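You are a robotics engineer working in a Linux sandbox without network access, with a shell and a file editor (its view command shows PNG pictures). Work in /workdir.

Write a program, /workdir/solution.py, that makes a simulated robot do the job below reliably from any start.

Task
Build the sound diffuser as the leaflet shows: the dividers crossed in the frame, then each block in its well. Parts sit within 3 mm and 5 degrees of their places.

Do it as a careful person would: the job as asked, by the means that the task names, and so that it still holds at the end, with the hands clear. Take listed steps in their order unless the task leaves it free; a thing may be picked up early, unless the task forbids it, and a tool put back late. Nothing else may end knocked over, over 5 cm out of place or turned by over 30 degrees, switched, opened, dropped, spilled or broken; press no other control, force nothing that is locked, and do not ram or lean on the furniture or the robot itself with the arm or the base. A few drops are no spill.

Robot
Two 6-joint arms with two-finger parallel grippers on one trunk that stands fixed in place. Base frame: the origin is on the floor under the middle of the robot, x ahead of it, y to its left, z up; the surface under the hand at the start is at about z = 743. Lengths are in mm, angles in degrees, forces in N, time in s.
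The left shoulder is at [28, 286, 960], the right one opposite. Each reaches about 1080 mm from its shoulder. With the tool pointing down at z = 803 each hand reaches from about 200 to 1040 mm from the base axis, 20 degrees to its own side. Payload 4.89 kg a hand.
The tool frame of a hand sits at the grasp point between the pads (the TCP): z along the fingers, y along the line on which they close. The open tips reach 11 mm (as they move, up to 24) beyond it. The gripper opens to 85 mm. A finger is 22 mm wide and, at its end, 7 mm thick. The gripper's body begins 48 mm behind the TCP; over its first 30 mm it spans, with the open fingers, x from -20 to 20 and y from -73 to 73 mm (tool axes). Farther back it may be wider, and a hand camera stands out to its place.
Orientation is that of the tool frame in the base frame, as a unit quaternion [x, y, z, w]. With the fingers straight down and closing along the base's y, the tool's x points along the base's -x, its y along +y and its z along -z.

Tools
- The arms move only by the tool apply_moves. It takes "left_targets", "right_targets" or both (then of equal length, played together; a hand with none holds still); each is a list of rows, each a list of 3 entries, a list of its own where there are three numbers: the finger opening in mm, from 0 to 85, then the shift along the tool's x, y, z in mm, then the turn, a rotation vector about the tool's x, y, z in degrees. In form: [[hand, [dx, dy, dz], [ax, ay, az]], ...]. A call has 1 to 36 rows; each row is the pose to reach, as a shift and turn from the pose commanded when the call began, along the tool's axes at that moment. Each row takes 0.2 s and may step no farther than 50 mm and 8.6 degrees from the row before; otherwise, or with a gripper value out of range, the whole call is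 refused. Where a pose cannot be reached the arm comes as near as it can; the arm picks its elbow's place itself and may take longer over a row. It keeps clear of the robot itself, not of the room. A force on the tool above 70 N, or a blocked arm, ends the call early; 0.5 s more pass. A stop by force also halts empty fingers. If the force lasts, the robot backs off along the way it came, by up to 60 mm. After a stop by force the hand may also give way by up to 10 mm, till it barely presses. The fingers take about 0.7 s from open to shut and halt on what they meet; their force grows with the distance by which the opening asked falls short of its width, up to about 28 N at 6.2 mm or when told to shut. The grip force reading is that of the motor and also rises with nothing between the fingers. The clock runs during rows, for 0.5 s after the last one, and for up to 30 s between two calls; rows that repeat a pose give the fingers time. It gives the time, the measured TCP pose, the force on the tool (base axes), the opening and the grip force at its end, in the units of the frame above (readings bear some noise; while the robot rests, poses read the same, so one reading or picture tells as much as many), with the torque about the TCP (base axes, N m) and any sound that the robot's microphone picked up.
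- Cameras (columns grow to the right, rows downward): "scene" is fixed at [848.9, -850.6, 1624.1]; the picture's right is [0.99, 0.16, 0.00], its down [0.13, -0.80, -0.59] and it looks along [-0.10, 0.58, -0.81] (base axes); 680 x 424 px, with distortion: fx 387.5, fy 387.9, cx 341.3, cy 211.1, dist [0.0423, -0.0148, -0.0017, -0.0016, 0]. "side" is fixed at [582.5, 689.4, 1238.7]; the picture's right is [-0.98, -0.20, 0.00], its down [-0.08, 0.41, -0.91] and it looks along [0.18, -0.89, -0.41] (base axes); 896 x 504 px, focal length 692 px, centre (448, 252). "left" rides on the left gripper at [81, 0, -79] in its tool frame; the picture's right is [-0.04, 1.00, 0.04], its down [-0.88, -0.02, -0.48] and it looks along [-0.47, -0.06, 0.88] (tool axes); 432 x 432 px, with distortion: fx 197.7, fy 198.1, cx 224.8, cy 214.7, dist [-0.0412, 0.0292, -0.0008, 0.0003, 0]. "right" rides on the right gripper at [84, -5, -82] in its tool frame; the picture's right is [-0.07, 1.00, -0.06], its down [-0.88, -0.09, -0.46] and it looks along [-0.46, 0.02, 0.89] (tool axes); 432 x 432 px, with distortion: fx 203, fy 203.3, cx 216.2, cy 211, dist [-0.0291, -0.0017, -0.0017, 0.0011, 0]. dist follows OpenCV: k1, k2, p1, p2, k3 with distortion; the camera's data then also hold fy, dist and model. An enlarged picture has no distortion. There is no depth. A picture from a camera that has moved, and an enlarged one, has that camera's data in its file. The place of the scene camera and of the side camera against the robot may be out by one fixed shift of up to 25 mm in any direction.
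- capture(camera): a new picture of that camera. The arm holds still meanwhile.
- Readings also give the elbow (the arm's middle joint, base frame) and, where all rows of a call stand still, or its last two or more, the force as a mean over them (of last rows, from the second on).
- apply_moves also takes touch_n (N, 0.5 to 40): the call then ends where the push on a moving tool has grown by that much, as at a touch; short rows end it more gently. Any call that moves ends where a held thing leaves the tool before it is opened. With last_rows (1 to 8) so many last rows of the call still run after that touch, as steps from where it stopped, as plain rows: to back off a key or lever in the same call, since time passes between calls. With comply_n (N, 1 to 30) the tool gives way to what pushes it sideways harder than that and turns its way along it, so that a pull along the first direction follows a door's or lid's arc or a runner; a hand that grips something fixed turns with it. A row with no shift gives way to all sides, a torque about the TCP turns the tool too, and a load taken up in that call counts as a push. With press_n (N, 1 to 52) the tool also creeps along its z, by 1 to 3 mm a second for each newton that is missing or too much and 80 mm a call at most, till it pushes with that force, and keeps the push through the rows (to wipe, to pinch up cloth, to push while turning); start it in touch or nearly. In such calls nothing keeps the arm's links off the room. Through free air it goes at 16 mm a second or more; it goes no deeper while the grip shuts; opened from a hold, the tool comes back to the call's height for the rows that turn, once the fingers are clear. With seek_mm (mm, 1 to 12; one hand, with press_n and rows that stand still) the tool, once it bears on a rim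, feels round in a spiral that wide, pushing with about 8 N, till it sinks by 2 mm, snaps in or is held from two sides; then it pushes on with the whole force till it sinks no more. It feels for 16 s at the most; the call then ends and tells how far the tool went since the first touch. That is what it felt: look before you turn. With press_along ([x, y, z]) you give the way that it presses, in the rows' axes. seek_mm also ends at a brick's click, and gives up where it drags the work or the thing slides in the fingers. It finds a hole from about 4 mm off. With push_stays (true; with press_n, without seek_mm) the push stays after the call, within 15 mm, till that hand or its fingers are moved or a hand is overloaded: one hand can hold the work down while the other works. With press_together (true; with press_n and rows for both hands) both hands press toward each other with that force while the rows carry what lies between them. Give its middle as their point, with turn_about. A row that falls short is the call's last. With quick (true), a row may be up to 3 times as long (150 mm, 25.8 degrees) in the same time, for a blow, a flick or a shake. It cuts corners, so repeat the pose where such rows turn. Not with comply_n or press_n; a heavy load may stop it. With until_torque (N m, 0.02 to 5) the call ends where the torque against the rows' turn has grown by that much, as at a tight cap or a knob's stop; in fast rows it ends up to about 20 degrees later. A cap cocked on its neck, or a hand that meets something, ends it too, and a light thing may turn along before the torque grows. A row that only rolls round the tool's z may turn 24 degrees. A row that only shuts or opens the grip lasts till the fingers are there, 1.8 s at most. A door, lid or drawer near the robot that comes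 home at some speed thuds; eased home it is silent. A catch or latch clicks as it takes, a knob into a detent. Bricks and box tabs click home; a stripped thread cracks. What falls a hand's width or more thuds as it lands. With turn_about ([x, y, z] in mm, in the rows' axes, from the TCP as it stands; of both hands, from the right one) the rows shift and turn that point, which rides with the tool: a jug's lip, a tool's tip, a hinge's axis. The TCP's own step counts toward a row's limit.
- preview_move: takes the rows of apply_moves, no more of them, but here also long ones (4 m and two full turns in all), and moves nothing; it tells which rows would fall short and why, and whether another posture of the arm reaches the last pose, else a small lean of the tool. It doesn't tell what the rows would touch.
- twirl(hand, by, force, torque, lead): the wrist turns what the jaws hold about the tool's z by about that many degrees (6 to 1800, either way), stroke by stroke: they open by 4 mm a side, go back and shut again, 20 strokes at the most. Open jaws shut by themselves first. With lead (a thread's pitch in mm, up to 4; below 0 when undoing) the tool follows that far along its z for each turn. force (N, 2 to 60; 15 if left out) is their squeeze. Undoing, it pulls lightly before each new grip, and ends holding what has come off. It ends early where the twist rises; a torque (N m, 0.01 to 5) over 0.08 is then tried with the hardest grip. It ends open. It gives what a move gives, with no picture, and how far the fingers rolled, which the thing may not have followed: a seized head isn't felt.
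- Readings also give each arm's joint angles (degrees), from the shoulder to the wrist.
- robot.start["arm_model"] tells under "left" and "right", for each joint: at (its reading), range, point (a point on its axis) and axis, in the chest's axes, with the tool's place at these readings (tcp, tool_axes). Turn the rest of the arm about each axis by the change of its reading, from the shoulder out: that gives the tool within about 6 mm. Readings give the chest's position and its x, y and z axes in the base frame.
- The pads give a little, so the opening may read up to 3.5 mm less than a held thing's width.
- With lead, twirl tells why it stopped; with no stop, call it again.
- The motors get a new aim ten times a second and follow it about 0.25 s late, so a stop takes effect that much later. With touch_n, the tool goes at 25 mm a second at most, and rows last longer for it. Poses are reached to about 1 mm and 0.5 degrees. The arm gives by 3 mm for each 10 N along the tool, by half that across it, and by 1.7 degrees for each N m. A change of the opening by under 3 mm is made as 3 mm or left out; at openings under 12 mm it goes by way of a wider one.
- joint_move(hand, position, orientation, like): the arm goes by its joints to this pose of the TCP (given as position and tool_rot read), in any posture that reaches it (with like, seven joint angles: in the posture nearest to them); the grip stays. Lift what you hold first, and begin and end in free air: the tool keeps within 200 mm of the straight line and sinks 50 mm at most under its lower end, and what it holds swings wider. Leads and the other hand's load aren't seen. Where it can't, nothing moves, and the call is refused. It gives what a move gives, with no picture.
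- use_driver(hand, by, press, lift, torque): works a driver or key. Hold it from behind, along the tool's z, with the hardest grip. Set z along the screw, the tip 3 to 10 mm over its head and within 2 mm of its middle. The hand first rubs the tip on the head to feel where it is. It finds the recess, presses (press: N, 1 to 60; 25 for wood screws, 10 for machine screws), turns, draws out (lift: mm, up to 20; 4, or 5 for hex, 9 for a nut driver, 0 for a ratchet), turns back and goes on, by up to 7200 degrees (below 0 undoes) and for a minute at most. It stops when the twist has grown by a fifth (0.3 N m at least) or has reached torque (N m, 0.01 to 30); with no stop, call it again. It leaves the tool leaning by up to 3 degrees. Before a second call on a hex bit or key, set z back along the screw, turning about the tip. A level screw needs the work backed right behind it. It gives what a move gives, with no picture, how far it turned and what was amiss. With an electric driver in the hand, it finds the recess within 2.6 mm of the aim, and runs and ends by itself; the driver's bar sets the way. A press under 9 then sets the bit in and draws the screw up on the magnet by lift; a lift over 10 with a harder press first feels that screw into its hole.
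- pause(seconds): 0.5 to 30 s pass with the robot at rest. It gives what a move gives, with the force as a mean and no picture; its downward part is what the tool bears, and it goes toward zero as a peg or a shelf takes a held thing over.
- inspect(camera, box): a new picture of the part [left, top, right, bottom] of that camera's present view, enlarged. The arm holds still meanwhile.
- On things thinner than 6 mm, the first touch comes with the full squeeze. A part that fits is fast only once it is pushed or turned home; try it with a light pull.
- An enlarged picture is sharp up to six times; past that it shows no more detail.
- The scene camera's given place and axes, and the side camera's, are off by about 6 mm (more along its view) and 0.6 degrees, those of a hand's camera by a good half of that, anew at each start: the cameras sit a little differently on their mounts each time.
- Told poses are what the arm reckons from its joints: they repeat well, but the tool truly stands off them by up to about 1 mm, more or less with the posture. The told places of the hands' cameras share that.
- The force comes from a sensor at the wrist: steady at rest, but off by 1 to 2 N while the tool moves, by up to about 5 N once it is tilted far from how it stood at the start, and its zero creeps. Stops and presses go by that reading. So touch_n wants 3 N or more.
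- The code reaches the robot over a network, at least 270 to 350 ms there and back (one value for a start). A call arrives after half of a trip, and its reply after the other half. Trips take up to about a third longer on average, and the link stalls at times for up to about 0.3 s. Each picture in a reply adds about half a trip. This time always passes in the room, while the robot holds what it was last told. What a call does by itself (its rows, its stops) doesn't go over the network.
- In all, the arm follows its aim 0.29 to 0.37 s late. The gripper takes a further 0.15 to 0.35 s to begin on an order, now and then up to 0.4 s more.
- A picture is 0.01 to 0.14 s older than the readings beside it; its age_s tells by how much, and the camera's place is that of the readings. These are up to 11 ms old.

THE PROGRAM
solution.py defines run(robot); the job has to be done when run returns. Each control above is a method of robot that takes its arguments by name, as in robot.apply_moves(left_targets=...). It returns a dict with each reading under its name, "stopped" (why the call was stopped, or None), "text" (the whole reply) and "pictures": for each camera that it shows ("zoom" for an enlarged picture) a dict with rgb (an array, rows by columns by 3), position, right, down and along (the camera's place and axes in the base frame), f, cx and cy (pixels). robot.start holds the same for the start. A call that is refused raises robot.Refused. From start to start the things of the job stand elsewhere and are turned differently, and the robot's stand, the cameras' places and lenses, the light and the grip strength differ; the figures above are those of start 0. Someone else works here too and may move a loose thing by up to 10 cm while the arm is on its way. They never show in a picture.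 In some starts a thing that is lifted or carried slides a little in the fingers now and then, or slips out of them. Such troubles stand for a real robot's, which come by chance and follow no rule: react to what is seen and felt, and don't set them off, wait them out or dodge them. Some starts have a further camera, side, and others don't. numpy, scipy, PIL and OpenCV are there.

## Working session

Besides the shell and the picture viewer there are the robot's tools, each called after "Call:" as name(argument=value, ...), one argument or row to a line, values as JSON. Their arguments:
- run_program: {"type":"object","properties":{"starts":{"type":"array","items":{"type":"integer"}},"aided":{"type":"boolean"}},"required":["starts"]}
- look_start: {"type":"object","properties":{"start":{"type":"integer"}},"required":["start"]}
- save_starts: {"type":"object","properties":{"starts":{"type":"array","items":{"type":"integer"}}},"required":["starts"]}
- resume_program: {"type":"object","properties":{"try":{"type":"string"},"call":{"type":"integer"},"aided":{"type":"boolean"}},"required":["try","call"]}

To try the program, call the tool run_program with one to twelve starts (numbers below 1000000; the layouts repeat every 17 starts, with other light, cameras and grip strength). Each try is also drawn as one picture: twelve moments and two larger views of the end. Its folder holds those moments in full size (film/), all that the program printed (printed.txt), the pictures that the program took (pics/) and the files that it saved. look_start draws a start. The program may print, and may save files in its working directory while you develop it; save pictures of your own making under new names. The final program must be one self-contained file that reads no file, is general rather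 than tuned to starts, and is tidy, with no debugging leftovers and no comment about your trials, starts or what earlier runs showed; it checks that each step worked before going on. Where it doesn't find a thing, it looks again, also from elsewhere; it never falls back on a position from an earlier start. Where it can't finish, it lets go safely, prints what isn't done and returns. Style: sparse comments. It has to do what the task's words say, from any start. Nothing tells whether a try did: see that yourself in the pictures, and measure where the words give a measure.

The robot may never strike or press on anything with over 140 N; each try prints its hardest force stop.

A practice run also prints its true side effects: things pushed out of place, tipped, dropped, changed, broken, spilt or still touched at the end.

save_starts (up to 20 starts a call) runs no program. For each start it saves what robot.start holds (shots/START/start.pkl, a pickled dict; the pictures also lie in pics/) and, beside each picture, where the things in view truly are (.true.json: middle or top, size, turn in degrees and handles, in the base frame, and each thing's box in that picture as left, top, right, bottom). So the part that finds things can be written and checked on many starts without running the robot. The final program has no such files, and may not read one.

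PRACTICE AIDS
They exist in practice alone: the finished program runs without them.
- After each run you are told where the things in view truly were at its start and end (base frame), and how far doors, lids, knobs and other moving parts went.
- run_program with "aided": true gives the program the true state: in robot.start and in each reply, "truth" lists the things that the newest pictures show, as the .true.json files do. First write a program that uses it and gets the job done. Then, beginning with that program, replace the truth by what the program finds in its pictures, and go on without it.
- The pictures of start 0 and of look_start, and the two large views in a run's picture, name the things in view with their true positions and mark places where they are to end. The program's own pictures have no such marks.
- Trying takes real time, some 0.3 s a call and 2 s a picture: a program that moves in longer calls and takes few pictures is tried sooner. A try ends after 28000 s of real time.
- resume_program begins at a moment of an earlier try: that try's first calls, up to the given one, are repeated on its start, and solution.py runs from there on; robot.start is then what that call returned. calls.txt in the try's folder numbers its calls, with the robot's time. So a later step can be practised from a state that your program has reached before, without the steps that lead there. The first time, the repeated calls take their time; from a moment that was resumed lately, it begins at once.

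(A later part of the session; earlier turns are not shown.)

```bash
cd /workdir && cat src/40_find.py
```

```text
# ---------------------------------------------------------------- finding things

class Part:
    def __init__(self, kind, T, scale):
        self.kind, self.T = kind, T
        self.shape, self.half = part_shape(kind, scale), np.array(SIZES[kind]) * scale / 2
        self.block = box((0, 0, 0), self.half)
        self.holder, self.seat, self.failures = None, None, 0

    @property
    def boxes(self):
        return put(self.T, self.block)

    @property
    def resting(self):
        return self.holder is None and self.T is not None

    @property
    def upright(self):
        return self.T[2, 2] > 0.97


def mosaic(views, images, masks, points):
    """The mean of the images at the points, leaving out what the masks hide, and how many views saw each."""
    total, weights, count = 0, 1e-6, 0
    for view, image, mask in zip(views, images, masks):
        uv = view.project(points)
        seen = view.within(uv) & (sample(np.uint8(mask), uv, cv2.INTER_NEAREST) == 0)
        weight = np.float32(seen * np.minimum(view.density(points), 1.5))[(...,) + (None,) * (image.ndim - 2)]
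        total, weights, count = total + weight * sample(image, uv), weights + weight, count + seen
    return total / weights, count


def rectangles(image, length, width, angles, rim, most):
    """The best places (score, column, row, angle) of a rectangle that is brighter than all around it."""
    rows, columns = image.shape
    size = int(np.hypot(rows, columns)) + 1
    best, best_angle = np.full(image.shape, -1, np.float32), np.zeros(image.shape)

    def mean(turned, w, h):
        return cv2.blur(turned, (max(int(w), 1) | 1, max(int(h), 1) | 1))

    for angle in angles:
        M = cv2.getRotationMatrix2D((columns / 2, rows / 2), angle, 1)
        M[:, 2] += (size - columns) / 2, (size - rows) / 2
        turned = cv2.warpAffine(image, M, (size, size), borderMode=cv2.BORDER_REPLICATE)
        sides = [np.roll(mean(turned, length, rim), s * int((width + rim) / 2 + 1.5), 0) for s in (-1, 1)]
        ends = [np.roll(mean(turned, rim, width), s * int((length + rim) / 2 + 1.5), 1) for s in (-1, 1)]
        around = (length * (0.25 * sum(sides) + 0.5 * np.maximum(*sides)) + width * 0.5 * sum(ends)) / (length + width)
        score = cv2.warpAffine(mean(turned, length - 1, width - 1) - around, M, (columns, rows),
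                               flags=cv2.INTER_LINEAR | cv2.WARP_INVERSE_MAP)
        best_angle[score > best] = angle
        best = np.maximum(best, score)
    found = []
    for _ in range(most):
        _, score, _, (u, v) = cv2.minMaxLoc(best)
        found.append((score, u, v, best_angle[v, u]))
        taken = cv2.boxPoints(((u, v), (1.7 * length, max(1.7 * width, 3 * rim + width)), best_angle[v, u]))
        cv2.fillConvexPoly(best, np.int32(taken), -1)
    return found


def has_colour(part, T, views, others):
    """Whether what the views show in the part's place could have the part's colour."""
    inside = put(T, part.block, -0.8)
    pixels = np.hstack([view.tints[:, view.cover(inside) & ~view.blind] for view in views
                        if not hidden(view.eye, T[None, :3, 3], others).any()] + [np.zeros((3, 0))])
    if pixels.shape[1] < 20:
        return False
    red, yellow, light = np.median(pixels, 1)
    COLS.append((part.kind, T[:3, 3], red, yellow, light))  #dbg
    return {"lower": red + yellow < -0.2, "upper": red + yellow > -0.2 and red < 0.2 and light > -0.7,
            "short": red < 0.22 and light > -0.7, "medium": red > 0.15, "tall": red > 0.03 and light < 0}[part.kind]


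def settle(part, T, views, others, reach=6.0):
    """Fits a part that rests on a face, near the pose T. Gives the pose and the share of its edges found."""
    up = int(abs(T[2, :3]).argmax())
    slim = part.kind in DIVIDERS
    shifts = [span(reach, 1.5) if k != up else (0,) for k in range(3)]
    turns = [(0,) if k != up else span(reach / 4, 0.75) if slim else span(reach * 3, 3) for k in range(3)]
    if slim and up == 2:
        others = join([others, put(T, slab((-80, 80), (-12, 12), (-30, 2)))])
        shifts[0] = span(reach * 2, 1.5)
    poses = variants(T, shifts, turns)
    T = poses[edge_scores(part.shape, poses, views, others, 0.7).argmax()]
    freedom = [1.5 if k == up else 5 for k in range(3)] + [5 if k == up else 0.02 for k in range(3)]
    return fit_edges(part.shape, T, views, others, freedom)


def fit_held(part, tool, hold, views, others):
    """Fits a part that may have slid between the pads. Gives its pose and the share of its edges found."""
    held = abs(hold[1, :3]) > 0.7
    freedom = np.r_[np.where(held, 0.3, 0.3 if len(views) == 1 else 3), np.where(held, 3, 0.15)]

    def fit(T):
        return fit_edges(part.shape, T, views, others, freedom, (1.5, 0.8, 0.5, 0.3))

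    best, share = fit(tool @ hold)
    for x, z, pitch, enough in ((1.5, 4.5, 1.5, 0.9 if len(views) == 1 else 1), (9, 12, 15, 0.75)):
        if share < enough:
            pads = tool @ PADS
            poses = variants(pads, (span(x, 1.5), (0,), span(z, 1.5)), ((0,), span(pitch, 1.5), (0,))) @ inv(pads) @ best
            for k in np.argsort(-edge_scores(part.shape, poses, views, others, 0.5))[:4]:
                T, more = fit(poses[k])
                if more > share + 0.02:
                    best, share = T, more
    return best, share


def seek(part, ground, rest, views, others, area, most):
    """Poses within the area (xs, ys) of the ground where the views show the outline of the part's top.

    rest is the part's pose at the ground's origin."""
    up = int(abs(rest[2, :3]).argmax())
    length, width = 2 * (abs(rest[:2, :3]) @ part.half)
    step = 1.25 if width < 10 else 2.0
    xs, ys = (np.arange(low, high, step) for low, high in area)
    grid = plane_grid(ground @ pose(Z * (rest[2, 3] + part.half[up])), xs, ys)
    total, weights = 0, 0.15
    for view in views:
        uv = view.project(grid)
        free = sample(np.uint8(view.blind | view.cover(others)), uv, cv2.INTER_NEAREST) == 0
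        weight = np.float32(free * view.within(uv) * np.minimum(view.density(grid), 1))[..., None]
        smooth = cv2.GaussianBlur(view.rgb, (0, 0), max(0.4, 0.4 * step * view.f / 350))
        total, weights = total + weight * grain(sample(smooth, uv)), weights + weight
    field = total / weights
    u, v = np.arange(0.25, length / 2, 0.5), np.arange(0.25, width / 2, 0.5)
    beyond = length / 2 + 2 + u[:len(u) // 5]
    quarter = np.vstack([np.c_[u, 0 * u + width / 2], np.c_[0 * v + length / 2, v], np.c_[beyond, 0 * beyond + width / 2]])
    outline = np.vstack([quarter * signs for signs in product((-1, 1), repeat=2)]) / step
    signs = np.tile(np.where(np.arange(len(quarter)) < len(u), -1, 1), 4) / (4 * (len(u) + len(v)))
    radius = int(norm(outline, axis=1).max()) + 1
    best, best_angle = np.zeros(grid.shape[:2], np.float32), np.zeros(grid.shape[:2])
    for angle in np.arange(0, 90 if abs(length - width) < 1 else 180, 200 / length):
        a = np.radians(angle)
        kernel = np.zeros((2 * radius + 1,) * 2, np.float32)
        columns, rows = np.int32((outline @ turn(Z, angle)[:2, :2].T).round() + radius).T
        np.add.at(kernel, (rows, columns), signs)
        score = cv2.filter2D(field @ np.float32([np.cos(2 * a), np.sin(2 * a)]), -1, kernel, borderType=cv2.BORDER_CONSTANT)
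        best_angle[score > best] = angle
        best = np.maximum(best, score)
    found = []
    while len(found) < most and best.max() > 0.12:
        column, row = cv2.minMaxLoc(best)[3]
        found.append(ground @ pose((xs[column], ys[row], 0)) @ turn(Z, best_angle[row, column]) @ rest)
        SC.append(best.max())  #dbg
        size = 1.5 * length / step, max(1.3 * width, 22) / step
        cv2.fillConvexPoly(best, np.int32(cv2.boxPoints(((column, row), size, best_angle[row, column]))), 0)
    return found


SC, COLS, TRIMS = [], [], []  #dbg
def find_leaflet(ground, views):
    """The leaflet's plane (x up its slope, y to the left): where the views agree on what is printed."""
    greys = [cv2.GaussianBlur(view.rgb.mean(2), (0, 0), 1.5) for view in views]

    def plane(x):
        return ground @ pose((x[0], 0, 0)) @ turn(Z, x[1]) @ turn(Y, -x[2])

    def discord(x):
        grid = plane_grid(plane(x), np.arange(20, 260, 4.0), np.arange(-150, 150, 4.0))
        values, seen = [], []
        for view, grey in zip(views, greys):
            uv = view.project(grid)
            ok = view.within(uv) & (sample(np.uint8(view.blind), uv, cv2.INTER_NEAREST) == 0)
            if ok.mean() > 0.3:
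                value = sample(grey, uv)
                values.append((value - value[ok].mean()) / (value[ok].std() + 1))
                seen.append(ok)
        if len(values) < 2:
            return np.inf
        values, seen = np.array(values), np.array(seen)
        mean = (values * seen).sum(0) / np.maximum(seen.sum(0), 1)
        return (abs(values - mean) * seen).sum() / max((seen.sum(0) - 1).clip(0).sum(), 1)

    x = np.array(min(product(range(120, 300, 10), range(-15, 16, 5), (60,)), key=discord), float)
    for k in (1, 1, 0.5, 0.25):
        x = min((x + k * np.array(d) for d in product((-4, 0, 4), (-2, 0, 2), (-1, 0, 1))), key=discord)
    return plane(x)


PRINTS = {None: (-0.35, 0.2, -0.8), "short": (0.1, 0.3, -0.3), "medium": (0.55, 0.35, -0.9), "tall": (0.2, 0.1, -1.1)}


def read_plan(plane, views, middle, reach, step):
    """Finds the view from above on the leaflet. Gives its middle, its size and, if clear, the kind in each well."""
    xs, ys = middle[0] + span(reach[0], step), middle[1] + span(reach[1], step)
    masks = [view.blind for view in views]
    image, count = mosaic(views, [np.dstack(view.tints) for view in views], masks, plane_grid(plane, xs, ys))
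    pale = (count > 0) & (abs(image[..., :2]).sum(2) < 0.2)
    if pale.sum() < 100:
        return None, None, None
    image -= np.median(image[pale & (image[..., 2] >= np.percentile(image[pale][:, 2], 70))], 0)
    ink = np.clip((abs(image[..., :2]).sum(2) - 0.12) / 0.1, 0, 1)
    ink = np.float32(np.where(count > 0, cv2.morphologyEx(ink, cv2.MORPH_CLOSE, np.ones((int(5 / step) | 1,) * 2)), 0.5))
    found = sorted(((*hit, size) for size in np.arange(64, 94, 1.5)
                    for hit in rectangles(ink, size / step, size / step, (0,), 4 / step, 3)), reverse=True)
    kinds = [kind for kind in PRINTS for _ in range(4)]
    for _, u, v, _, size in found[:30]:
        pitch = size / step * PITCH / (2 * OUTER)
        middles = (u, v) + pitch * (np.array(list(product(range(4), repeat=2))) - 1.5)
        uv = middles[:, None] + pitch * np.array(list(product(span(0.2, 0.1), repeat=2)))
        patches = sample(image, uv)
        colours = np.median(patches, 1)
        cost = norm((colours[:, None] - [PRINTS[kind] for kind in kinds]) * (1, 0.6, 0.5), axis=2) ** 2
        chosen = linear_sum_assignment(cost)[1] // 4
        means = np.array([colours[chosen == k].mean(0) for k in range(4)])
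        nearest = norm((patches[:, :, None] - means) * (1, 0.6, 0.5), axis=3).argmin(2)
        typical = norm((means - list(PRINTS.values())) * (1, 0.6, 0.5), axis=1).max() < 0.33
        if typical and (nearest == chosen[:, None]).mean(1).min() > 0.85 and sample(np.float32(count), uv).mean(1).min() > 0.9:
            plan = {well: list(PRINTS)[k] for well, k in zip(product(range(4), repeat=2), chosen)}
            return np.array([xs[u], ys[v], 0]), size, plan
    return np.array([xs[found[0][1]], ys[found[0][2]], 0]), found[0][4], None
```

```bash
cd /workdir && cat src/50_cell.py
```

```text
# ---------------------------------------------------------------- the work cell

class Cell:
    """Both arms, what is known of the table, and free ways through it."""

    def __init__(self, robot):
        self.robot, readings = robot, {}
        self.arms = [Arm(robot, name, readings) for name in ("left", "right")]
        self.frame, self.scale = None, 1.0
        self.leaflet, self.rack = join([]), join([])
        self.parts, self.plan, self.surveyed = [], None, False

    @property
    def table(self):
        return TABLE_GUESS if self.frame is None else self.frame[2, 3] - (WALL + FLOOR) * self.scale

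    @property
    def ground(self):
        """The frame's axes, down on the table."""
        return self.frame @ pose(-Z * (WALL + FLOOR) * self.scale)

    def other(self, arm):
        return self.arms[1 - self.arms.index(arm)]

    def fixtures(self):
        boxes = [slab((250, 1500), (-1200, 1200), (self.table - 100, self.table)), self.leaflet, self.rack]
        if self.frame is not None:
            inner, outer, s = INNER * self.scale, OUTER * self.scale, self.scale
            wall = slab((inner, outer), (-outer, outer), (-50, 0))
            boxes += [put(self.frame @ turn(Z, a), wall) for a in (0, 90, 180, 270)]
            boxes.append(put(self.frame, slab((-inner, inner), (-inner, inner), (-50, -WALL * s))))
            boxes.append(put(self.frame, slab((outer, outer + 16 * s), (-45 * s, 45 * s), (-50, -3))))
            boxes += [put(self.ground, slab((-250, 700), (k * 720, k * 900), (0, 700))) for k in (-1, 1)]
        return join(boxes)

    def screens(self, *skip):
        """What can hide a part from a camera."""
        boxes = [self.leaflet, put(self.frame, frame_shape(self.scale).boxes)]
        return join(boxes + [put(p.T, p.block, 0.5) for p in self.parts if p not in skip and p.T is not None])

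    def obstacles(self, arm, skip=()):
        boxes = [self.fixtures()] + [p.boxes for p in self.parts if p not in skip and p.resting]
        if not self.surveyed:
            boxes.append(slab((250, 1500), (-1200, 1200), (self.table, self.table + 115)))
        other = self.other(arm)
        T = self.post(other) if other in skip else other.T
        q = other.joints(T, 0.01)
        boxes += [other.hand_boxes(T, other.gap)] + ([] if q is None else [other.link_boxes(q)])
        if other.part is not None and other not in skip:
            boxes.append(put(T @ other.hold, other.part.block))
        return join(boxes)

    def room(self, arm, T, obstacles, opening=None, spare=2.0):
        """The clearance of the arm and its load at a pose; far below zero if it is out of reach."""
        boxes = arm.boxes(T, arm.gap if opening is None else opening, spare)
        if boxes is None:
            return -999.0
        if arm.part is not None and opening is None:
            boxes = join([boxes, put(T @ arm.hold, arm.part.block)])
        return clearance(boxes, obstacles)

    def raised(self, arm, T, height):
        """The pose lifted to the height, drawn in as far as the reach needs."""
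        for pull in range(0, 200, 5):
            high = pose(Z * max(height - T[2, 3], 0) - pull * arm.outward(T[:3, 3])) @ T
            if arm.joints(high, 0.3) is not None:
                return high
        return None

    def route(self, arm, goal, obstacles):
        """The lowest way to the goal that keeps well clear, as a list of poses."""
        ends = [min(self.room(arm, T, obstacles, spare=0.01), 25) - 1 for T in (arm.aim, goal)]
        best, best_lack = None, np.inf
        for height in [0] + [self.table + h for h in (130, 180, 230, 290, 360)]:
            stops = [self.raised(arm, T, height) for T in (arm.aim, goal)]
            if any(T is None for T in stops):
                continue
            a, b = (arm.joints(T, 0.3) for T in stops)
            n = int(np.degrees(abs(b - a) @ (1, 0.6, 0.3, 0.3, 0.3, 0.1)) / 1.5) + 2
            path = [between(arm.aim, stops[0], u) for u in np.linspace(0.2, 0.8, 4)]
            path += [arm.chain(q)[0] for q in np.linspace(a, b, n)]
            path += [between(stops[1], goal, u) for u in np.linspace(0.2, 1, 5)]
            lack = -np.inf
            for T in path:
                moved = [norm(untwist(inv(end) @ T) * (1, 1, 1, 2, 2, 2)) for end in (arm.aim, goal)]
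                wanted = min(25, *(max(e, -5) + 0.15 * max(m - 40, 0) for e, m in zip(ends, moved)))
                lack = max(lack, wanted - self.room(arm, T, obstacles, spare=0.001))
                if lack > best_lack:
                    break
            if lack < best_lack:
                best, best_lack = path, lack
            if lack <= 0:
                break
        return best if best_lack < 8 else None

    def travel(self, arm, goal, opening=None, alone=True):
        if alone:
            self.park(self.other(arm))
        for _ in range(2):
            path = self.route(arm, goal, self.obstacles(arm))
            if path is None:
                raise Trouble(f"the {arm.name} arm has no free way")
            stopped = arm.follow(path, opening=opening, settle=1)
            if stopped:
                raise Trouble(f"the {arm.name} arm was stopped on its way: {stopped}")
            if arm.trim():
                return

    def post(self, arm):
        """Where an idle hand waits: out of the way, with its camera on the frame."""
        for inward in range(0, 201, 40):
            p = arm.base + (390, -arm.side * inward, 100)
            sight = X - Z if self.frame is None else self.frame[:3, 3] - p
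            tilt = np.degrees(np.arctan2(norm(sight[:2]), -sight[2])) - 33
            T = pose(p) @ turn(Z, heading(sight)) @ turn(Y, -tilt) @ DOWN
            if self.room(arm, T, self.fixtures(), 85) > 35:
                break
        return T

    def park(self, arm):
        if norm(arm.aim[:3, 3] - self.post(arm)[:3, 3]) > 20:
            self.travel(arm, self.post(arm), None if arm.part else 85, False)

    def viewpoint(self, arm, target, distances, tilts, yaws, leans=(0,)):
        """The first free pose that has the target in the clear part of the hand's picture."""
        obstacles = self.obstacles(arm, [self.other(arm)])
        for distance, tilt, yaw, lean in sorted(product(distances, tilts, yaws, leans),
                                                key=lambda c: c[0] + 4 * abs(c[1] - tilts[0]) + abs(c[2] - yaws[0])):
            T = turn(Z, heading(arm.outward(target))) @ turn(Y, -tilt) @ turn(X, lean) @ turn(Z, yaw) @ DOWN
            T[:3, 3] = target - carry(T @ arm.camera, distance * unit(np.array([0, -0.2, 1])))
            if self.room(arm, T, obstacles, 85, spare=4) > 20:
                return T
        return None

    def glance(self, arm, target, distances, tilts, yaws=(0,), points=None):
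        """Takes a picture of the target from a free viewpoint; gives a list of no or one view."""
        goal = self.viewpoint(arm, target, distances, tilts, yaws)
        if goal is None:
            return []
        self.travel(arm, goal, 85)
        return [arm.look(points)]

    def nearest_arms(self, p):
        return sorted(self.arms, key=lambda arm: norm(arm.base - p[:3]))

    # ------------------------------------------------------------ survey

    def find_frame(self):
        def views():
            for arm in self.arms:
                yield arm.look()
            for tilt, y in product((20, 5), (0, -280, 280)):
                target = np.array([780, y, self.table])
                yield from self.glance(self.nearest_arms(target)[0], target, (480, 540), (tilt, tilt + 10))

        for view in views():
            rough = spot_frame(view)
            if rough is not None and fit_frame(view, rough, 1.0, 21)[1] > 0.55:
                self.frame = rough
                self.leaflet = put(self.ground @ pose((130, 0, 0)) @ turn(Y, -60), slab((0, 340), (-350, 350), (-150, 0)))
                return
        raise Trouble("the frame was not found")

    def calibrate(self):
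        """Sees the frame from many sides, which also tells how the cameras sit. Gives views of all around it."""
        sightings, taken, fronts = [], [], []
        for arm in self.nearest_arms(self.frame[:, 3]):
            shots = [(0, 270, 0, 0), (70, 520, 35, 0), (0, 260, 30, 0), (0, 250, 0, -80), (0, 250, 0, 80),
                     (0, 330, 15, 40), (0, 330, 15, -40), (0, 400, 20, 0)]
            mine, good = [], 0
            for ahead, distance, tilt, yaw in shots:
                if good >= 5:
                    break
                points = None if ahead else carry(self.frame, CORNERS * (135, 135, 0))
                for view in self.glance(arm, carry(self.frame, ahead * (X + Z / 2)), distance + np.array([0, 40, 80, 130]),
                                        tilt + np.arange(0, 41, 10), (yaw * arm.side,), points):
                    arm.rest()
                    arm.mounts.append(inv(arm.T) @ view.told)
                    mine.append(view)
                    fronts += [view] if ahead else []
                    rough = spot_frame(view) if len(sightings) < 3 else None
                    T, share = fit_frame(view, self.frame if rough is None else rough, self.scale, 21)
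                    note("cal", arm.name, round(share, 2))  #dbg
                    if share > 0.65:
                        good += 1
                        sightings.append((arm, view, T, self.scale))
                        if len(sightings) > 1:
                            self.frame, self.scale, errors = adjust(sightings, self.arms)
                            for each, error in zip(self.arms, errors):
                                each.mount_error = error
            if good < 3:
                raise Trouble(f"the {arm.name} camera does not make out the frame")
            arm.mount = arm.mount @ twist(np.mean([untwist(inv(arm.mount) @ T) for T in arm.mounts], 0))
            arm.neutral = np.median([view.neutral for view in mine], 0)
            for x, y, yaw in ((-220, 130, 0), (-150, 400, 0), (130, 400, 0), (30, 270, -60)):
                target = carry(self.ground, np.array([x, y * arm.side, 30]))
                mine += self.glance(arm, target, (360, 420), (-10, 0, 10, 20, 30), (yaw * arm.side, 0))
            taken += [(arm, view) for view in mine]
        for arm, view in taken:
            view.T, view.neutral = view.told @ arm.mount_error, arm.neutral
        note("frame", untwist(self.frame), self.scale, self.table, *[untwist(a.mount_error) for a in self.arms])  #dbg
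        return [view for _, view in taken], fronts

    def read_leaflet(self, views, fronts):
        """Finds the leaflet and the parts, then reads which block goes into which well."""
        plane = find_leaflet(self.ground, fronts if len(fronts) > 1 else views)
        self.leaflet = put(plane, slab((0, 330), (-300, 350), (-3, 0)))
        note("leaflet", untwist(inv(self.ground) @ plane @ turn(Y, 60)))  #dbg
        middle, size, reach = np.array([70.0, -130, 0]), 80, np.array([80, 170, 0])
        for tilt, yaw in ((25, 0), (10, 0), (30, 25), (30, -25), (5, 20), (45, 0)):
            target = carry(plane, middle)
            arm = self.nearest_arms(target)[abs(yaw) == 25]
            close = self.glance(arm, target, (330, 380, 440, 520), (tilt, tilt + 10, tilt + 20), (yaw,),
                                carry(plane, middle + CORNERS * reach))
            found, size, plan = read_plan(plane, close or views, middle, reach + 30, 1.0)
            if close and found is not None:
                found, size, plan = read_plan(plane, [arm.look(carry(plane, found + CORNERS * (60, 60, 0)))], found, (65, 65), 0.5)
            note("plan", found, size, plan and "".join((plan[w] or ".")[0] for w in sorted(plan)))  #dbg
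            if plan is not None:
                self.plan, width = plan, 5.5 * size
                self.leaflet = put(plane, slab((0, 0.72 * width), found[1] + width * np.array([-0.14, 0.87]), (-6, 0)))
                foot = plane @ turn(Y, 60) @ pose((0, found[1] + 0.365 * width, 0))
                self.leaflet = join([self.leaflet, put(foot, slab((0, 0.4 * width), (-width / 2, width / 2), (-5, 4)))])
                return
            middle, reach = np.array([120.0, -50, 0]), np.array([150, 300, 0])
        raise Trouble("the leaflet's plan could not be read")

    def sight(self, part, T, views, reach=6.0):
        """Fits a resting part in the nearest of the views that have it."""
        p = T[:3, 3]
        views = sorted((view for view in views if view.within(view.project(p), 8)), key=lambda view: -view.density(p))
        return settle(part, T, views[:5], self.screens(part), reach)

    def circle(self, p, radius, turned=0.0):
        """Three close views of a spot."""
        arm, views = self.nearest_arms(p)[0], []
        points = p + CORNERS * (radius, radius, 40)
        for tilt, yaw in ((0, -60), (-20, 0), (0, 60)):
            views += self.glance(arm, p, np.arange(4) * 50 + max(270, 2 * radius), tilt + np.arange(0, 61, 10),
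                                 (yaw + turned,), points)
        return views

    def gather(self, views, area):
        """Adds the upright parts that the views show. Gives the spots where it was not sure."""
        fits, unsure = [], []
        for kinds in (DIVIDERS, *zip(BLOCKS)):
            parts, wanted = [Part(kind, None, self.scale) for kind in kinds], sum(map(self.missing, kinds))
            rest = pose(Z * (parts[0].half[2] + (RACK_BASE * self.scale if kinds == DIVIDERS else 0)))
            for T in seek(parts[0], self.ground, rest, views, self.screens(), area, wanted + 2) if wanted else ():
                for part in parts:
                    if has_colour(part, T, views, self.screens()):
                        fits.append((*self.sight(part, T, views), part.kind))
        note("gather", *["%s%.2f" % (kind[0], share) for _, share, kind in fits])  #dbg
        for T, share, kind in sorted(fits, key=lambda fit: -fit[1]):
            found = Part(kind, T, self.scale)
            if self.missing(kind) and clearance(found.boxes, self.screens()) > -2:
                found.T, share = self.sight(found, T, views, 1.5)
                if share > 0.65:
                    self.parts.append(found)
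                else:
                    unsure.append(T[:3, 3])
        return unsure

    def missing(self, kind):
        return (3 if kind in DIVIDERS else 4) - sum(part.kind == kind for part in self.parts)

    def around(self, p, radius):
        middle = carry(inv(self.ground), p)[:2, None]
        return np.clip(middle + (-radius, radius), TABLE_TOP[:, :1], TABLE_TOP[:, 1:])

    def find_parts(self, views):
        elsewhere = [carry(self.ground, np.array([x, y, 30])) for x, y in product((230, 0, -230), (-430, -200, 0, 270))]
        for p in self.gather(views, TABLE_TOP)[:4] + elsewhere:
            if any(map(self.missing, SIZES)):
                self.gather(self.circle(p, 130), self.around(p, 190))
        if any(map(self.missing, SIZES)):
            raise Trouble("not all of the parts were found")
        self.surveyed = True
        middles = carry(inv(self.ground), np.array([p.T[:3, 3] for p in self.parts if p.kind in DIVIDERS]))
        xs, ys = (middles[:, 0].min() - 15, middles[:, 0].max() + 15), np.median(middles[:, 1]) + np.array([-75, 75])
        self.rack = put(self.ground, slab(xs, ys, (0, RACK_BASE * self.scale)))

    def survey(self):
        self.find_frame()
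        views, fronts = self.calibrate()
        self.read_leaflet(views, fronts)
        self.find_parts(views)
```

```bash
cd /workdir && cat src/60_plan.py src/70_job.py
```

```text
# ---------------------------------------------------------------- grasps

class Grasp:
    """The tool's pose on a part. A divider beyond reach is taken with a lean, which tips it as the fingers shut."""

    def __init__(self, cost, on_part, width, opening, lean=0.0):
        self.cost, self.on_part, self.width, self.opening, self.lean = cost, on_part, width, opening, lean
        self.hold = inv(on_part)

    def tool(self, part):
        return part.T @ turn(X, self.lean) @ self.on_part


def pinch(x, z, tilt, width):
    """A tool pose that closes along y with the middle of the finger tips at (x, 0, z); the camera is toward -x."""
    return pose((x, 0, z)) @ turn(Y, -tilt) @ DOWN @ pose(-Z * tip_reach(width))


def likes(kind):
    """The turns that leave a part looking the same."""
    if kind in DIVIDERS:
        return [np.eye(4), turn(Z, 180)]
    return [turn(X, flip) @ turn(Z, spin) for flip in (0, 180) for spin in (0, 90, 180, 270)]


def divider_grasps(part, leans=(0,)):
    scale = part.half[2] / 15
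    for like, x, tilt, lean in product(likes(part.kind), (-0.5, -1.5, 0.5), range(-40, 41, 10), leans):
        sine, tipped = np.sin(np.radians(tilt)), abs(np.sin(np.radians(lean)))
        for extra, low, opening in ((0, 15 * scale, 16), (5, 15 * scale, 11), (25, 7, 11))[:1 if lean else 3]:
            depth = low - 10 * abs(sine) - 8 * tipped
            if depth > 6.5:
                cost = extra + 0.8 * abs(tilt) + 5 * abs(lean) + 20 * (lean != 0) + 15 * (x != -0.5)
                on_part = like @ pinch(x * PITCH * scale + 6 * sine, part.half[2] - depth, tilt, 5)
                yield Grasp(cost, on_part, 2 * part.half[1], opening + 28 * tipped, lean)


def block_grasps(part):
    width = 2 * part.half[1]
    tilts = (0, 5, 10, 15, 20, 25, 30, 37, 44, 51, 58, 65)
    for like, tilt, sign, low in product(likes(part.kind)[:4], tilts, (1, -1), (32, 23, 20, 17.5, 15.5)):
        if tilt or sign > 0:
            sine = np.sin(np.radians(sign * tilt))
            depth = low - 11 * abs(sine)
            cost = tilt + 0.7 * (32 - low) + 3 * (sign < 0)
            on_part = like @ pinch(0.6 * depth * sine, part.half[2] - depth, sign * tilt, width)
            yield Grasp(cost, on_part, width, width + 14)


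def grasps(part):
    if part.kind in BLOCKS:
        found = block_grasps(part)
    else:
        found = divider_grasps(part, [0] + [s * a for a in range(3, 37, 3) for s in (-1, 1)])
    return sorted(found, key=lambda grasp: grasp.cost)


class Planner(Cell):
    """Chooses arms, grasps and places."""

    def seats(self, kind):
        """The places of the parts of one kind."""
        s = self.scale
        z = (SIZES[kind][2] / 2 - WALL) * s
        if kind == "lower":
            return [self.frame @ pose((k * PITCH * s, 0, z)) @ turn(Z, 90) for k in (1, 0, -1)]
        if kind == "upper":
            return [self.frame @ pose((0, k * PITCH * s, z)) for k in (0, -1, 1)]
        return [self.frame @ pose(((i - 1.5) * PITCH * s, (j - 1.5) * PITCH * s, z))
                for (i, j), wanted in sorted(self.plan.items(), reverse=True) if wanted == kind]

    def open_seats(self, kind):
        taken = [part.seat for part in self.parts if part.seat is not None]
        return [T for T in self.seats(kind) if not any(np.allclose(T, other) for other in taken)]

    def strain(self, arm, T):
        """A cost for postures near the arm's limits or far from the present one."""
        q, now = arm.joints(T, 0.01), arm.joints(arm.T, 0.001)
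        roll = np.degrees(abs(q[5]))
        swing = 0 if now is None else np.degrees(abs(q[5] - now[5]))
        return 0.6 * max(0, 24 - np.degrees(q[2])) + 0.02 * (roll + swing) + 0.15 * max(0, roll - 130)

    @staticmethod
    def backed(T, grasp, part):
        """The tool drawn back along itself until the fingers are well off the part."""
        behind = carry(grasp.hold, CORNERS * part.half)
        reach = tip_reach(grasp.opening) - (behind[:, 2].min() if part.kind in BLOCKS else 5)
        return T @ pose(-Z * (min(reach, 45) + 22))

    def can_pick(self, arm, part, grasp, obstacles, margin=1.0):
        T = grasp.tool(part)
        if arm.joints(T, margin) is None or arm.joints(pose(20 * Z) @ T, 0.6 * margin) is None:
            return False
        before, least = self.backed(T, grasp, part), 2 + margin if part.kind in BLOCKS else 0.7 * margin
        if self.room(arm, T, obstacles, grasp.opening, 0.1) < least:
            return False
        return all(self.room(arm, between(T, before, u), obstacles, grasp.opening, 0.5) > least + 4 * u * u
                   for u in (0.33, 0.67, 1))

    def rise(self, part, place):
        """How far above a place a part is clear of all that stands in the frame."""
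        tops = [p.T[2, 3] + p.half[2] for p in self.parts if p.seat is not None and norm(p.T[:2, 3] - place[:2, 3]) < 90]
        return max(tops + [self.frame[2, 3]]) - (place[2, 3] - part.half[2]) + 14

    def seating(self, arm, part, hold, seats, obstacles, margin=1.0):
        """The best way (cost, seat, pose of the part) to seat a part that is held so, or None."""
        on_part, width = inv(hold), 2 * abs(hold[1, :3]) @ part.half
        if abs(hold[1, 2]) > 0.3 or abs(hold[2, 2]) < np.cos(np.radians(40 - 8 * margin)):
            return None
        if part.kind in DIVIDERS:
            ends = carry(hold, np.array([[1, 0, 1], [-1, 0, 1]]) * part.half)
            end = ends[ends[:, 0].argmax()]
            q = carry(inv(arm.camera), end)
            if hold[2, 2] > 0 or abs(q[1]) > (1.0 - 0.06 * margin) * q[2] or norm(end) < 55:
                return None
        options = []
        for rank, seat in enumerate(seats):
            up = pose(Z * self.rise(part, seat))
            for like in likes(part.kind):
                T = seat @ like @ on_part
                if T[2, 2] < 0 and all(arm.joints(each, 1.5 + 2 * margin) is not None for each in (T, up @ T)):
                    options.append((self.strain(arm, T) + 3 * rank, seat, seat @ like, T, up @ T))
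        for cost, seat, place, T, high in sorted(options, key=lambda option: option[0]):
            if all(self.room(arm, between(T, high, u), obstacles, width + 9) > 0.5 + 1.5 * margin + 2 * u
                   for u in (0, 0.5, 1)):
                return cost, seat, place
        return None

    def meeting(self, giver, part, hold, seats):
        """Where and how (pose of the part, grasp) the other hand can take a divider over, or None."""
        taker = self.other(giver)
        still = self.obstacles(taker, [giver, part])
        width = 2 * abs(hold[1, :3]) @ part.half
        giving = giver.hand_boxes(inv(hold), width + 20)
        for grasp in sorted(divider_grasps(part), key=lambda each: each.cost):
            poses = (grasp.on_part, grasp.on_part @ pose(-45 * Z), inv(hold) @ pose(45 * Z) @ hold @ grasp.on_part)
            if min(clearance(taker.hand_boxes(T, 30), giving) for T in poses) < 12:
                continue
            if seats and self.seating(taker, part, grasp.hold, seats, still, 1.3) is None:
                continue
            options = []
            for x, height, yaw, roll, pitch in product((560, 660), (200, 280), range(0, 360, 30), (0, -45, 45), (0, -20, 20)):
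                T = pose((x, 0, self.table + height)) @ turn(Z, yaw) @ turn(Y, pitch) @ turn(X, roll)
                a, b = giver.joints(T @ inv(hold), 20), taker.joints(T @ grasp.on_part, 20)
                if a is not None and b is not None:
                    options.append((sum(abs(q[3:]) ** 2 @ (1, 1.5, 0.15) for q in (a, b)) + height / 500, T))
            for _, T in sorted(options, key=lambda option: option[0])[:60]:
                first = giver.boxes(T @ inv(hold), width + 20)
                if clearance(join([first, put(T, part.block)]), still) > 25 and all(
                        self.room(taker, T @ each, still, 30) > 25 and self.room(taker, T @ each, first, 30) > 11
                        and clearance(taker.link_boxes(taker.joints(T @ each)), first) > 25 for each in poses):
                    return T, grasp
        return None

    def spare_place(self, arm, part, hold, avoid=join([])):
        """A free place on the table where the held block can be stood for a new grip, or None."""
        builder = self.nearest_arms(self.frame[:, 3])[0]
        obstacles = self.obstacles(arm, [self.other(arm), part])
        width, on_part, spots = 2 * abs(hold[1, :3]) @ part.half, inv(hold), []
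        for x, y in product(range(-330, 200, 30), range(-540, 541, 30)):
            p = carry(self.ground, np.array([x, y, part.half[2]]))
            free = clearance(box(p, part.half), join([obstacles[1:], avoid]), 70)
            if free > 25 and max(abs(x), abs(y)) > 150 and min(norm((p - a.base)[:2]) for a in self.arms) > 420:
                far = sum(max(0, norm((p - a.base)[:2]) - 850) for a in (arm, builder))
                spots.append((norm(p - part.T[:3, 3]) + norm(p - self.frame[:3, 3]) - 8 * free + 5 * far, p))
        for _, p in sorted(spots, key=lambda spot: spot[0])[:60]:
            places = [pose(p) @ turn(Z, yaw) @ turn(X, flip) for yaw in range(0, 360, 20) for flip in (0, 180)]
            places = [T for T in places if (T @ on_part)[2, 2] < -0.3 and arm.joints(T @ on_part, 8) is not None]
            for T in sorted(places, key=lambda T: abs(arm.joints(T @ on_part)[3:]) @ (0.3, 1, 0.15))[:6]:
                if all(self.room(arm, each, obstacles, width + 14) > 8
                       for each in (T @ on_part, pose(30 * Z) @ T @ on_part, T @ on_part @ pose(-60 * Z))):
                    return T
        return None

    def choose(self, parts, seats, ignore=()):
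        """The best (part, arm, grasp) for one of the seats, directly or by way of a new grip, or None."""
        best, best_cost = None, np.inf
        for part in parts:
            options = grasps(part)
            for arm in self.arms:
                obstacles = self.obstacles(arm, [self.other(arm), part, *ignore])
                base = 0.01 * norm(arm.T[:3, 3] - part.T[:3, 3]) + 12 * part.failures
                detours = []
                for grasp in options:
                    if base + grasp.cost >= best_cost:
                        break
                    if not self.can_pick(arm, part, grasp, obstacles):
                        continue
                    cost = base + grasp.cost + self.strain(arm, grasp.tool(part))
                    way = self.seating(arm, part, grasp.hold, seats, obstacles) if cost < best_cost else None
                    if way is not None and cost + way[0] < best_cost:
                        best, best_cost = (part, arm, grasp), cost + way[0]
                    detours.append((cost + 70, grasp))
                    if cost > detours[0][0]:
                        break
                for cost, grasp in sorted(detours, key=lambda detour: detour[0])[:30]:
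                    if cost < best_cost and self.can_regrip(arm, part, grasp, seats, ignore):
                        best, best_cost = (part, arm, grasp), cost
        return best

    def can_regrip(self, arm, part, grasp, seats, ignore):
        if part.kind in DIVIDERS:
            return self.meeting(arm, part, grasp.hold, seats) is not None
        return self.spare_place(arm, part, grasp.hold) is not None


# ---------------------------------------------------------------- the job

class Job(Planner):
    def relocate(self, part):
        """Looks for a part that is no longer where it was."""
        p, part.T = part.T[:3, 3].copy(), None
        p[2] = self.table + 30
        views = self.circle(p, 150)
        fits = []
        for foot in (0, RACK_BASE * self.scale) if part.kind in DIVIDERS else (0,):
            rest = pose(Z * (part.half[2] + foot))
            fits += [self.sight(part, T, views) for T in seek(part, self.ground, rest, views, self.screens(), self.around(p, 230), 3)]
        note("relocate", np.array([f[1] for f in fits]))  #dbg
        T, share = max(fits, key=lambda fit: fit[1], default=(None, 0))
        if share < 0.55:
            raise SystemError("lost")
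        part.T = T

    def pick(self, arm, part, grasp):
        """Takes the part up. False if it turned out to stand elsewhere."""
        self.travel(arm, self.backed(grasp.tool(part), grasp, part), max(grasp.opening, 40))
        view = arm.look(corners(part.boxes), 25)
        T, share = settle(part, part.T, [view], self.screens(part), 4.5)
        note("pick", part.kind, arm.name, part.T[:3, 3], "share %.2f" % share, "moved", untwist(inv(part.T) @ T), "lean", grasp.lean, "cost", grasp.cost)  #dbg
        if share < 0.5:
            self.relocate(part)
            return False
        part.T = T
        if not self.can_pick(arm, part, grasp, self.obstacles(arm, [part]), 0.3):
            return False
        goal = grasp.tool(part)
        before = self.backed(goal, grasp, part)
        arm.play([between(arm.aim, before, 0.5), before, before, before @ pose(10 * Z)], grasp.opening)
        stopped = arm.follow([goal], 8, settle=1, touch_n=8)
        note(" down", stopped, untwist(inv(goal) @ arm.T), arm.reading("wrist_force"), arm.reading("joint angles"))  #dbg
        if stopped and norm(arm.T[:3, 3] - goal[:3, 3]) > 3:
            arm.follow([before], 15)
            raise Trouble("the fingers met something on the way to a part")
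        arm.grip(0)
        arm.rest()
        note(" shut", arm.gap, arm.reading("gripper_force"), arm.reading("mean force"), arm.reading("moment"), untwist(inv(goal) @ arm.T))  #dbg
        if not max(grasp.width - 4.5, 0.8) < arm.gap < grasp.width + 3 + 0.3 * abs(grasp.lean):
            arm.grip(grasp.opening)
            arm.follow([before], 15)
            raise Trouble("the fingers did not close on the part")
        arm.part, arm.hold, part.holder = part, grasp.hold, arm
        stopped = arm.follow([pose(20 * Z) @ goal, self.raised(arm, goal, goal[2, 3] + 42)], 5 if grasp.lean else 14)
        note(" lifted", stopped, arm.gap, arm.reading("wrist_force"), arm.reading("moment"))  #dbg
        self.check_grip(arm)
        return True

    def check_grip(self, arm):
        width = 2 * arm.part.half[abs(arm.hold[1, :3]).argmax()]
        arm.part.T = arm.T @ arm.hold
        if arm.gap < max(width - 6, 0.8):
            raise Trouble(f"a {arm.part.kind} part slipped from the fingers")

    def see_hold(self, arm, more=()):
        """Measures how the part sits in the fingers, in this hand's picture and in any more views."""
        part = arm.part
        self.check_grip(arm)
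        points = carry(arm.hold, part.shape.points)
        if part.kind in DIVIDERS and abs(arm.hold[1, 1]) > 0.7:
            points = points[points[:, 0] > 0]
        views = [arm.look(carry(arm.T, points), 20), *more]
        T, share = fit_held(part, arm.T, arm.hold, views, self.screens(part))
        note(" hold%d %.2f" % (len(views), share), untwist(inv(arm.T @ PADS) @ T @ inv(arm.hold) @ PADS), "gap", arm.gap)  #dbg
        if share > 0.35:
            arm.hold = inv(arm.T) @ T
        part.T = arm.T @ arm.hold

    def see_frame(self, arm, points=np.zeros((0, 3))):
        """A view of the frame, and the small shift that lays the known frame on the one that it shows."""
        view = arm.look(np.vstack([carry(self.frame, CORNERS * (OUTER, OUTER, 0) * self.scale), points]), 6)
        other = self.other(arm)
        view.fingers = join([view.fingers, put(np.eye(4), other.hand_boxes(other.T, other.gap), 2.5)])
        others = join(put(p.T, p.block, 1.5) for p in self.parts if p.T is not None)
        T, share = fit_edges(frame_shape(self.scale), self.frame, [view], others, (1, 1, 0.7, 0.05, 0.05, 0.2),
                             (3, 2, 1.2, 0.7, 0.4))
        note(" frame %s %.2f" % (arm.name, share), untwist(inv(self.frame) @ T))  #dbg
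        return (view, T @ inv(self.frame)) if share > 0.5 else (None, np.eye(4))

    def watch(self, arm, part, shift):
        """What the other hand sees of a part at the frame, in this arm's terms: a list of no or one view."""
        view, theirs = self.see_frame(self.other(arm), corners(part.boxes))
        if view is None:
            return []
        view.T = shift @ inv(theirs) @ view.T
        return [view]

    def height_left(self, arm, place, shift):
        """How far the held part's highest corner is still above its place."""
        self.check_grip(arm)
        self.see_hold(arm, self.watch(arm, arm.part, shift))
        note("  off", untwist(inv(shift @ place) @ arm.part.T), arm.reading("wrist_force"))  #dbg
        return (corners(arm.part.boxes) - corners(put(shift @ place, arm.part.block)))[:, 2].max()

    def wiggle(self, arm, radius):
        """Circles under a light push so that a part which stands on an edge drops in."""
        middle, a = pose(-1.0 * Z) @ arm.aim, np.radians(np.arange(0, 720, 45))
        sizes = radius * np.linspace(0.5, 1, len(a))
        arm.play([pose(r * np.array([np.cos(b), np.sin(b), 0])) @ middle for b, r in zip(a, sizes)] + [middle] * 2)

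    def insert(self, arm, seat, place):
        part, depth = arm.part, WALL * self.scale
        clear = self.rise(part, seat)
        self.travel(arm, pose(Z * clear) @ place @ inv(arm.hold))

        def tool(height, aside=np.zeros(3)):
            return shift @ pose(Z * height) @ place @ pose(aside) @ inv(arm.hold)

        for heights in ((clear, depth + 7), (depth + 3.5,)):
            self.check_grip(arm)
            shift = self.see_frame(arm)[1]
            self.height_left(arm, place, shift)
            arm.follow([tool(h) for h in heights], 14, settle=2)
            arm.trim()
        aside, nudges = np.zeros(3), 0
        for peck in range(1, 22):
            arm.follow([pose(Z * (arm.aim - tool(0))[2, 3]) @ tool(0, aside), tool(-1, aside)], 2.5, settle=2, touch_n=5)
            left = self.height_left(arm, place, shift)
            if left > 1.8 and peck % 3 == 0:
                self.wiggle(arm, 2.0)
                arm.follow([tool(-1, aside)], 2.5, settle=2, touch_n=8)
                left = self.height_left(arm, place, shift)
            if left > 1.8:
                note(" BLOCKED", peck, left)  #dbg
                aside = min(0.4 + 0.08 * peck, 1.3) * turn(Z, 90 + 137.5 * peck)[:3, 0]
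            else:
                along = (inv(shift @ place) @ part.T)[0, 3]
                if part.kind != "lower" or abs(along) < 0.22 + 0.03 * nudges:
                    break
                aside, nudges = aside - X * along / (1.5 + 0.5 * nudges), nudges + 1
            arm.play([pose(3 * Z) @ arm.aim, *[tool(left + 3, aside)] * 2])
        else:
            arm.follow([tool(clear)], 8)
            raise Trouble(f"a {part.kind} part does not go into its place")
        self.release(arm)
        part.T, part.seat = place, seat
        arm.shift(Z * 40)
        view = arm.look(corners(part.boxes), 20)
        T, share = fit_edges(part.shape, shift @ place, [view] + self.watch(arm, part, shift), self.screens(part), (2, 2, 2, 1, 1, 1))
        note(" placed %.2f" % share, untwist(inv(shift @ place) @ T))  #dbg

    def release(self, arm, extra=9):
        part = arm.part
        arm.grip(max(2 * abs(arm.hold[1, :3]) @ part.half + extra, 14))
        part.T, part.holder, arm.part = arm.T @ arm.hold, None, None

    def hand_over(self, giver, place, grasp):
        taker, part = self.other(giver), giver.part
        self.travel(giver, place @ inv(giver.hold))
        self.see_hold(giver)
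        self.travel(taker, part.T @ grasp.on_part @ pose(-45 * Z), 30, alone=False)
        view = taker.look(corners(part.boxes), 20)
        others = giver.hand_boxes(giver.T, giver.gap)
        T, share = fit_edges(part.shape, part.T, [view], others, (2, 2, 0.5, 0.2, 0.5, 0.5), (3, 2, 1, 0.5))
        note(" taker sees %.2f" % share, untwist(inv(part.T) @ T))  #dbg
        stopped = taker.follow([T @ grasp.on_part], 12, settle=1)
        taker.grip(0)
        note(" taken", stopped, taker.gap, taker.reading("wrist_force"), untwist(inv(T @ grasp.on_part) @ taker.T))  #dbg
        self.release(giver, 20)
        taker.part, taker.hold, part.holder = part, grasp.hold, taker
        giver.shift(-45 * giver.T[:3, 2])

    def set_down(self, arm, place):
        self.travel(arm, pose(25 * Z) @ place @ inv(arm.hold))
        self.see_hold(arm)
        goal = place @ inv(arm.hold)
        arm.follow([pose(20 * Z) @ goal, pose(5 * Z) @ goal], 14)
        stopped = arm.follow([pose(-1.0 * Z) @ goal], 2, settle=1, touch_n=4)
        note(" set down", stopped, arm.reading("wrist_force"), untwist(inv(goal) @ arm.T))  #dbg
        self.release(arm, 14)
        arm.shift(-60 * arm.T[:3, 2])

    def deliver(self, arm, seats):
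        part = arm.part
        for _ in range(3):
            self.see_hold(arm)
            way = self.seating(arm, part, arm.hold, seats, self.obstacles(arm, [self.other(arm)]), 0.0)
            if way is not None:
                return self.insert(arm, *way[1:])
            if part.kind in BLOCKS:
                place = self.spare_place(arm, part, arm.hold)
                self.set_down(arm, place)
                part.T = place if place[2, 2] > 0 else place @ turn(X, 180)
                return None
            self.hand_over(arm, *self.meeting(arm, part, arm.hold, seats))
            arm = self.other(arm)

    def build(self):
        self.survey()
        for kind in (*DIVIDERS, *BLOCKS):
            for _ in range(12):
                seats = self.open_seats(kind)
                if not seats:
                    break
                part, arm, grasp = self.choose([p for p in self.parts if p.kind == kind and p.seat is None], seats)
                if self.pick(arm, part, grasp):
                    self.deliver(arm, seats)
        for arm in self.arms:
            self.park(arm)


def run(robot):
    job = Job(robot)
    JOB.append(job)  #dbg
    try:
        job.build()
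    except Trouble as trouble:
        note("TROUBLE", trouble)  #dbg
        print(trouble)
        for arm in job.arms:  #dbg
            arm.look()  #dbg
```

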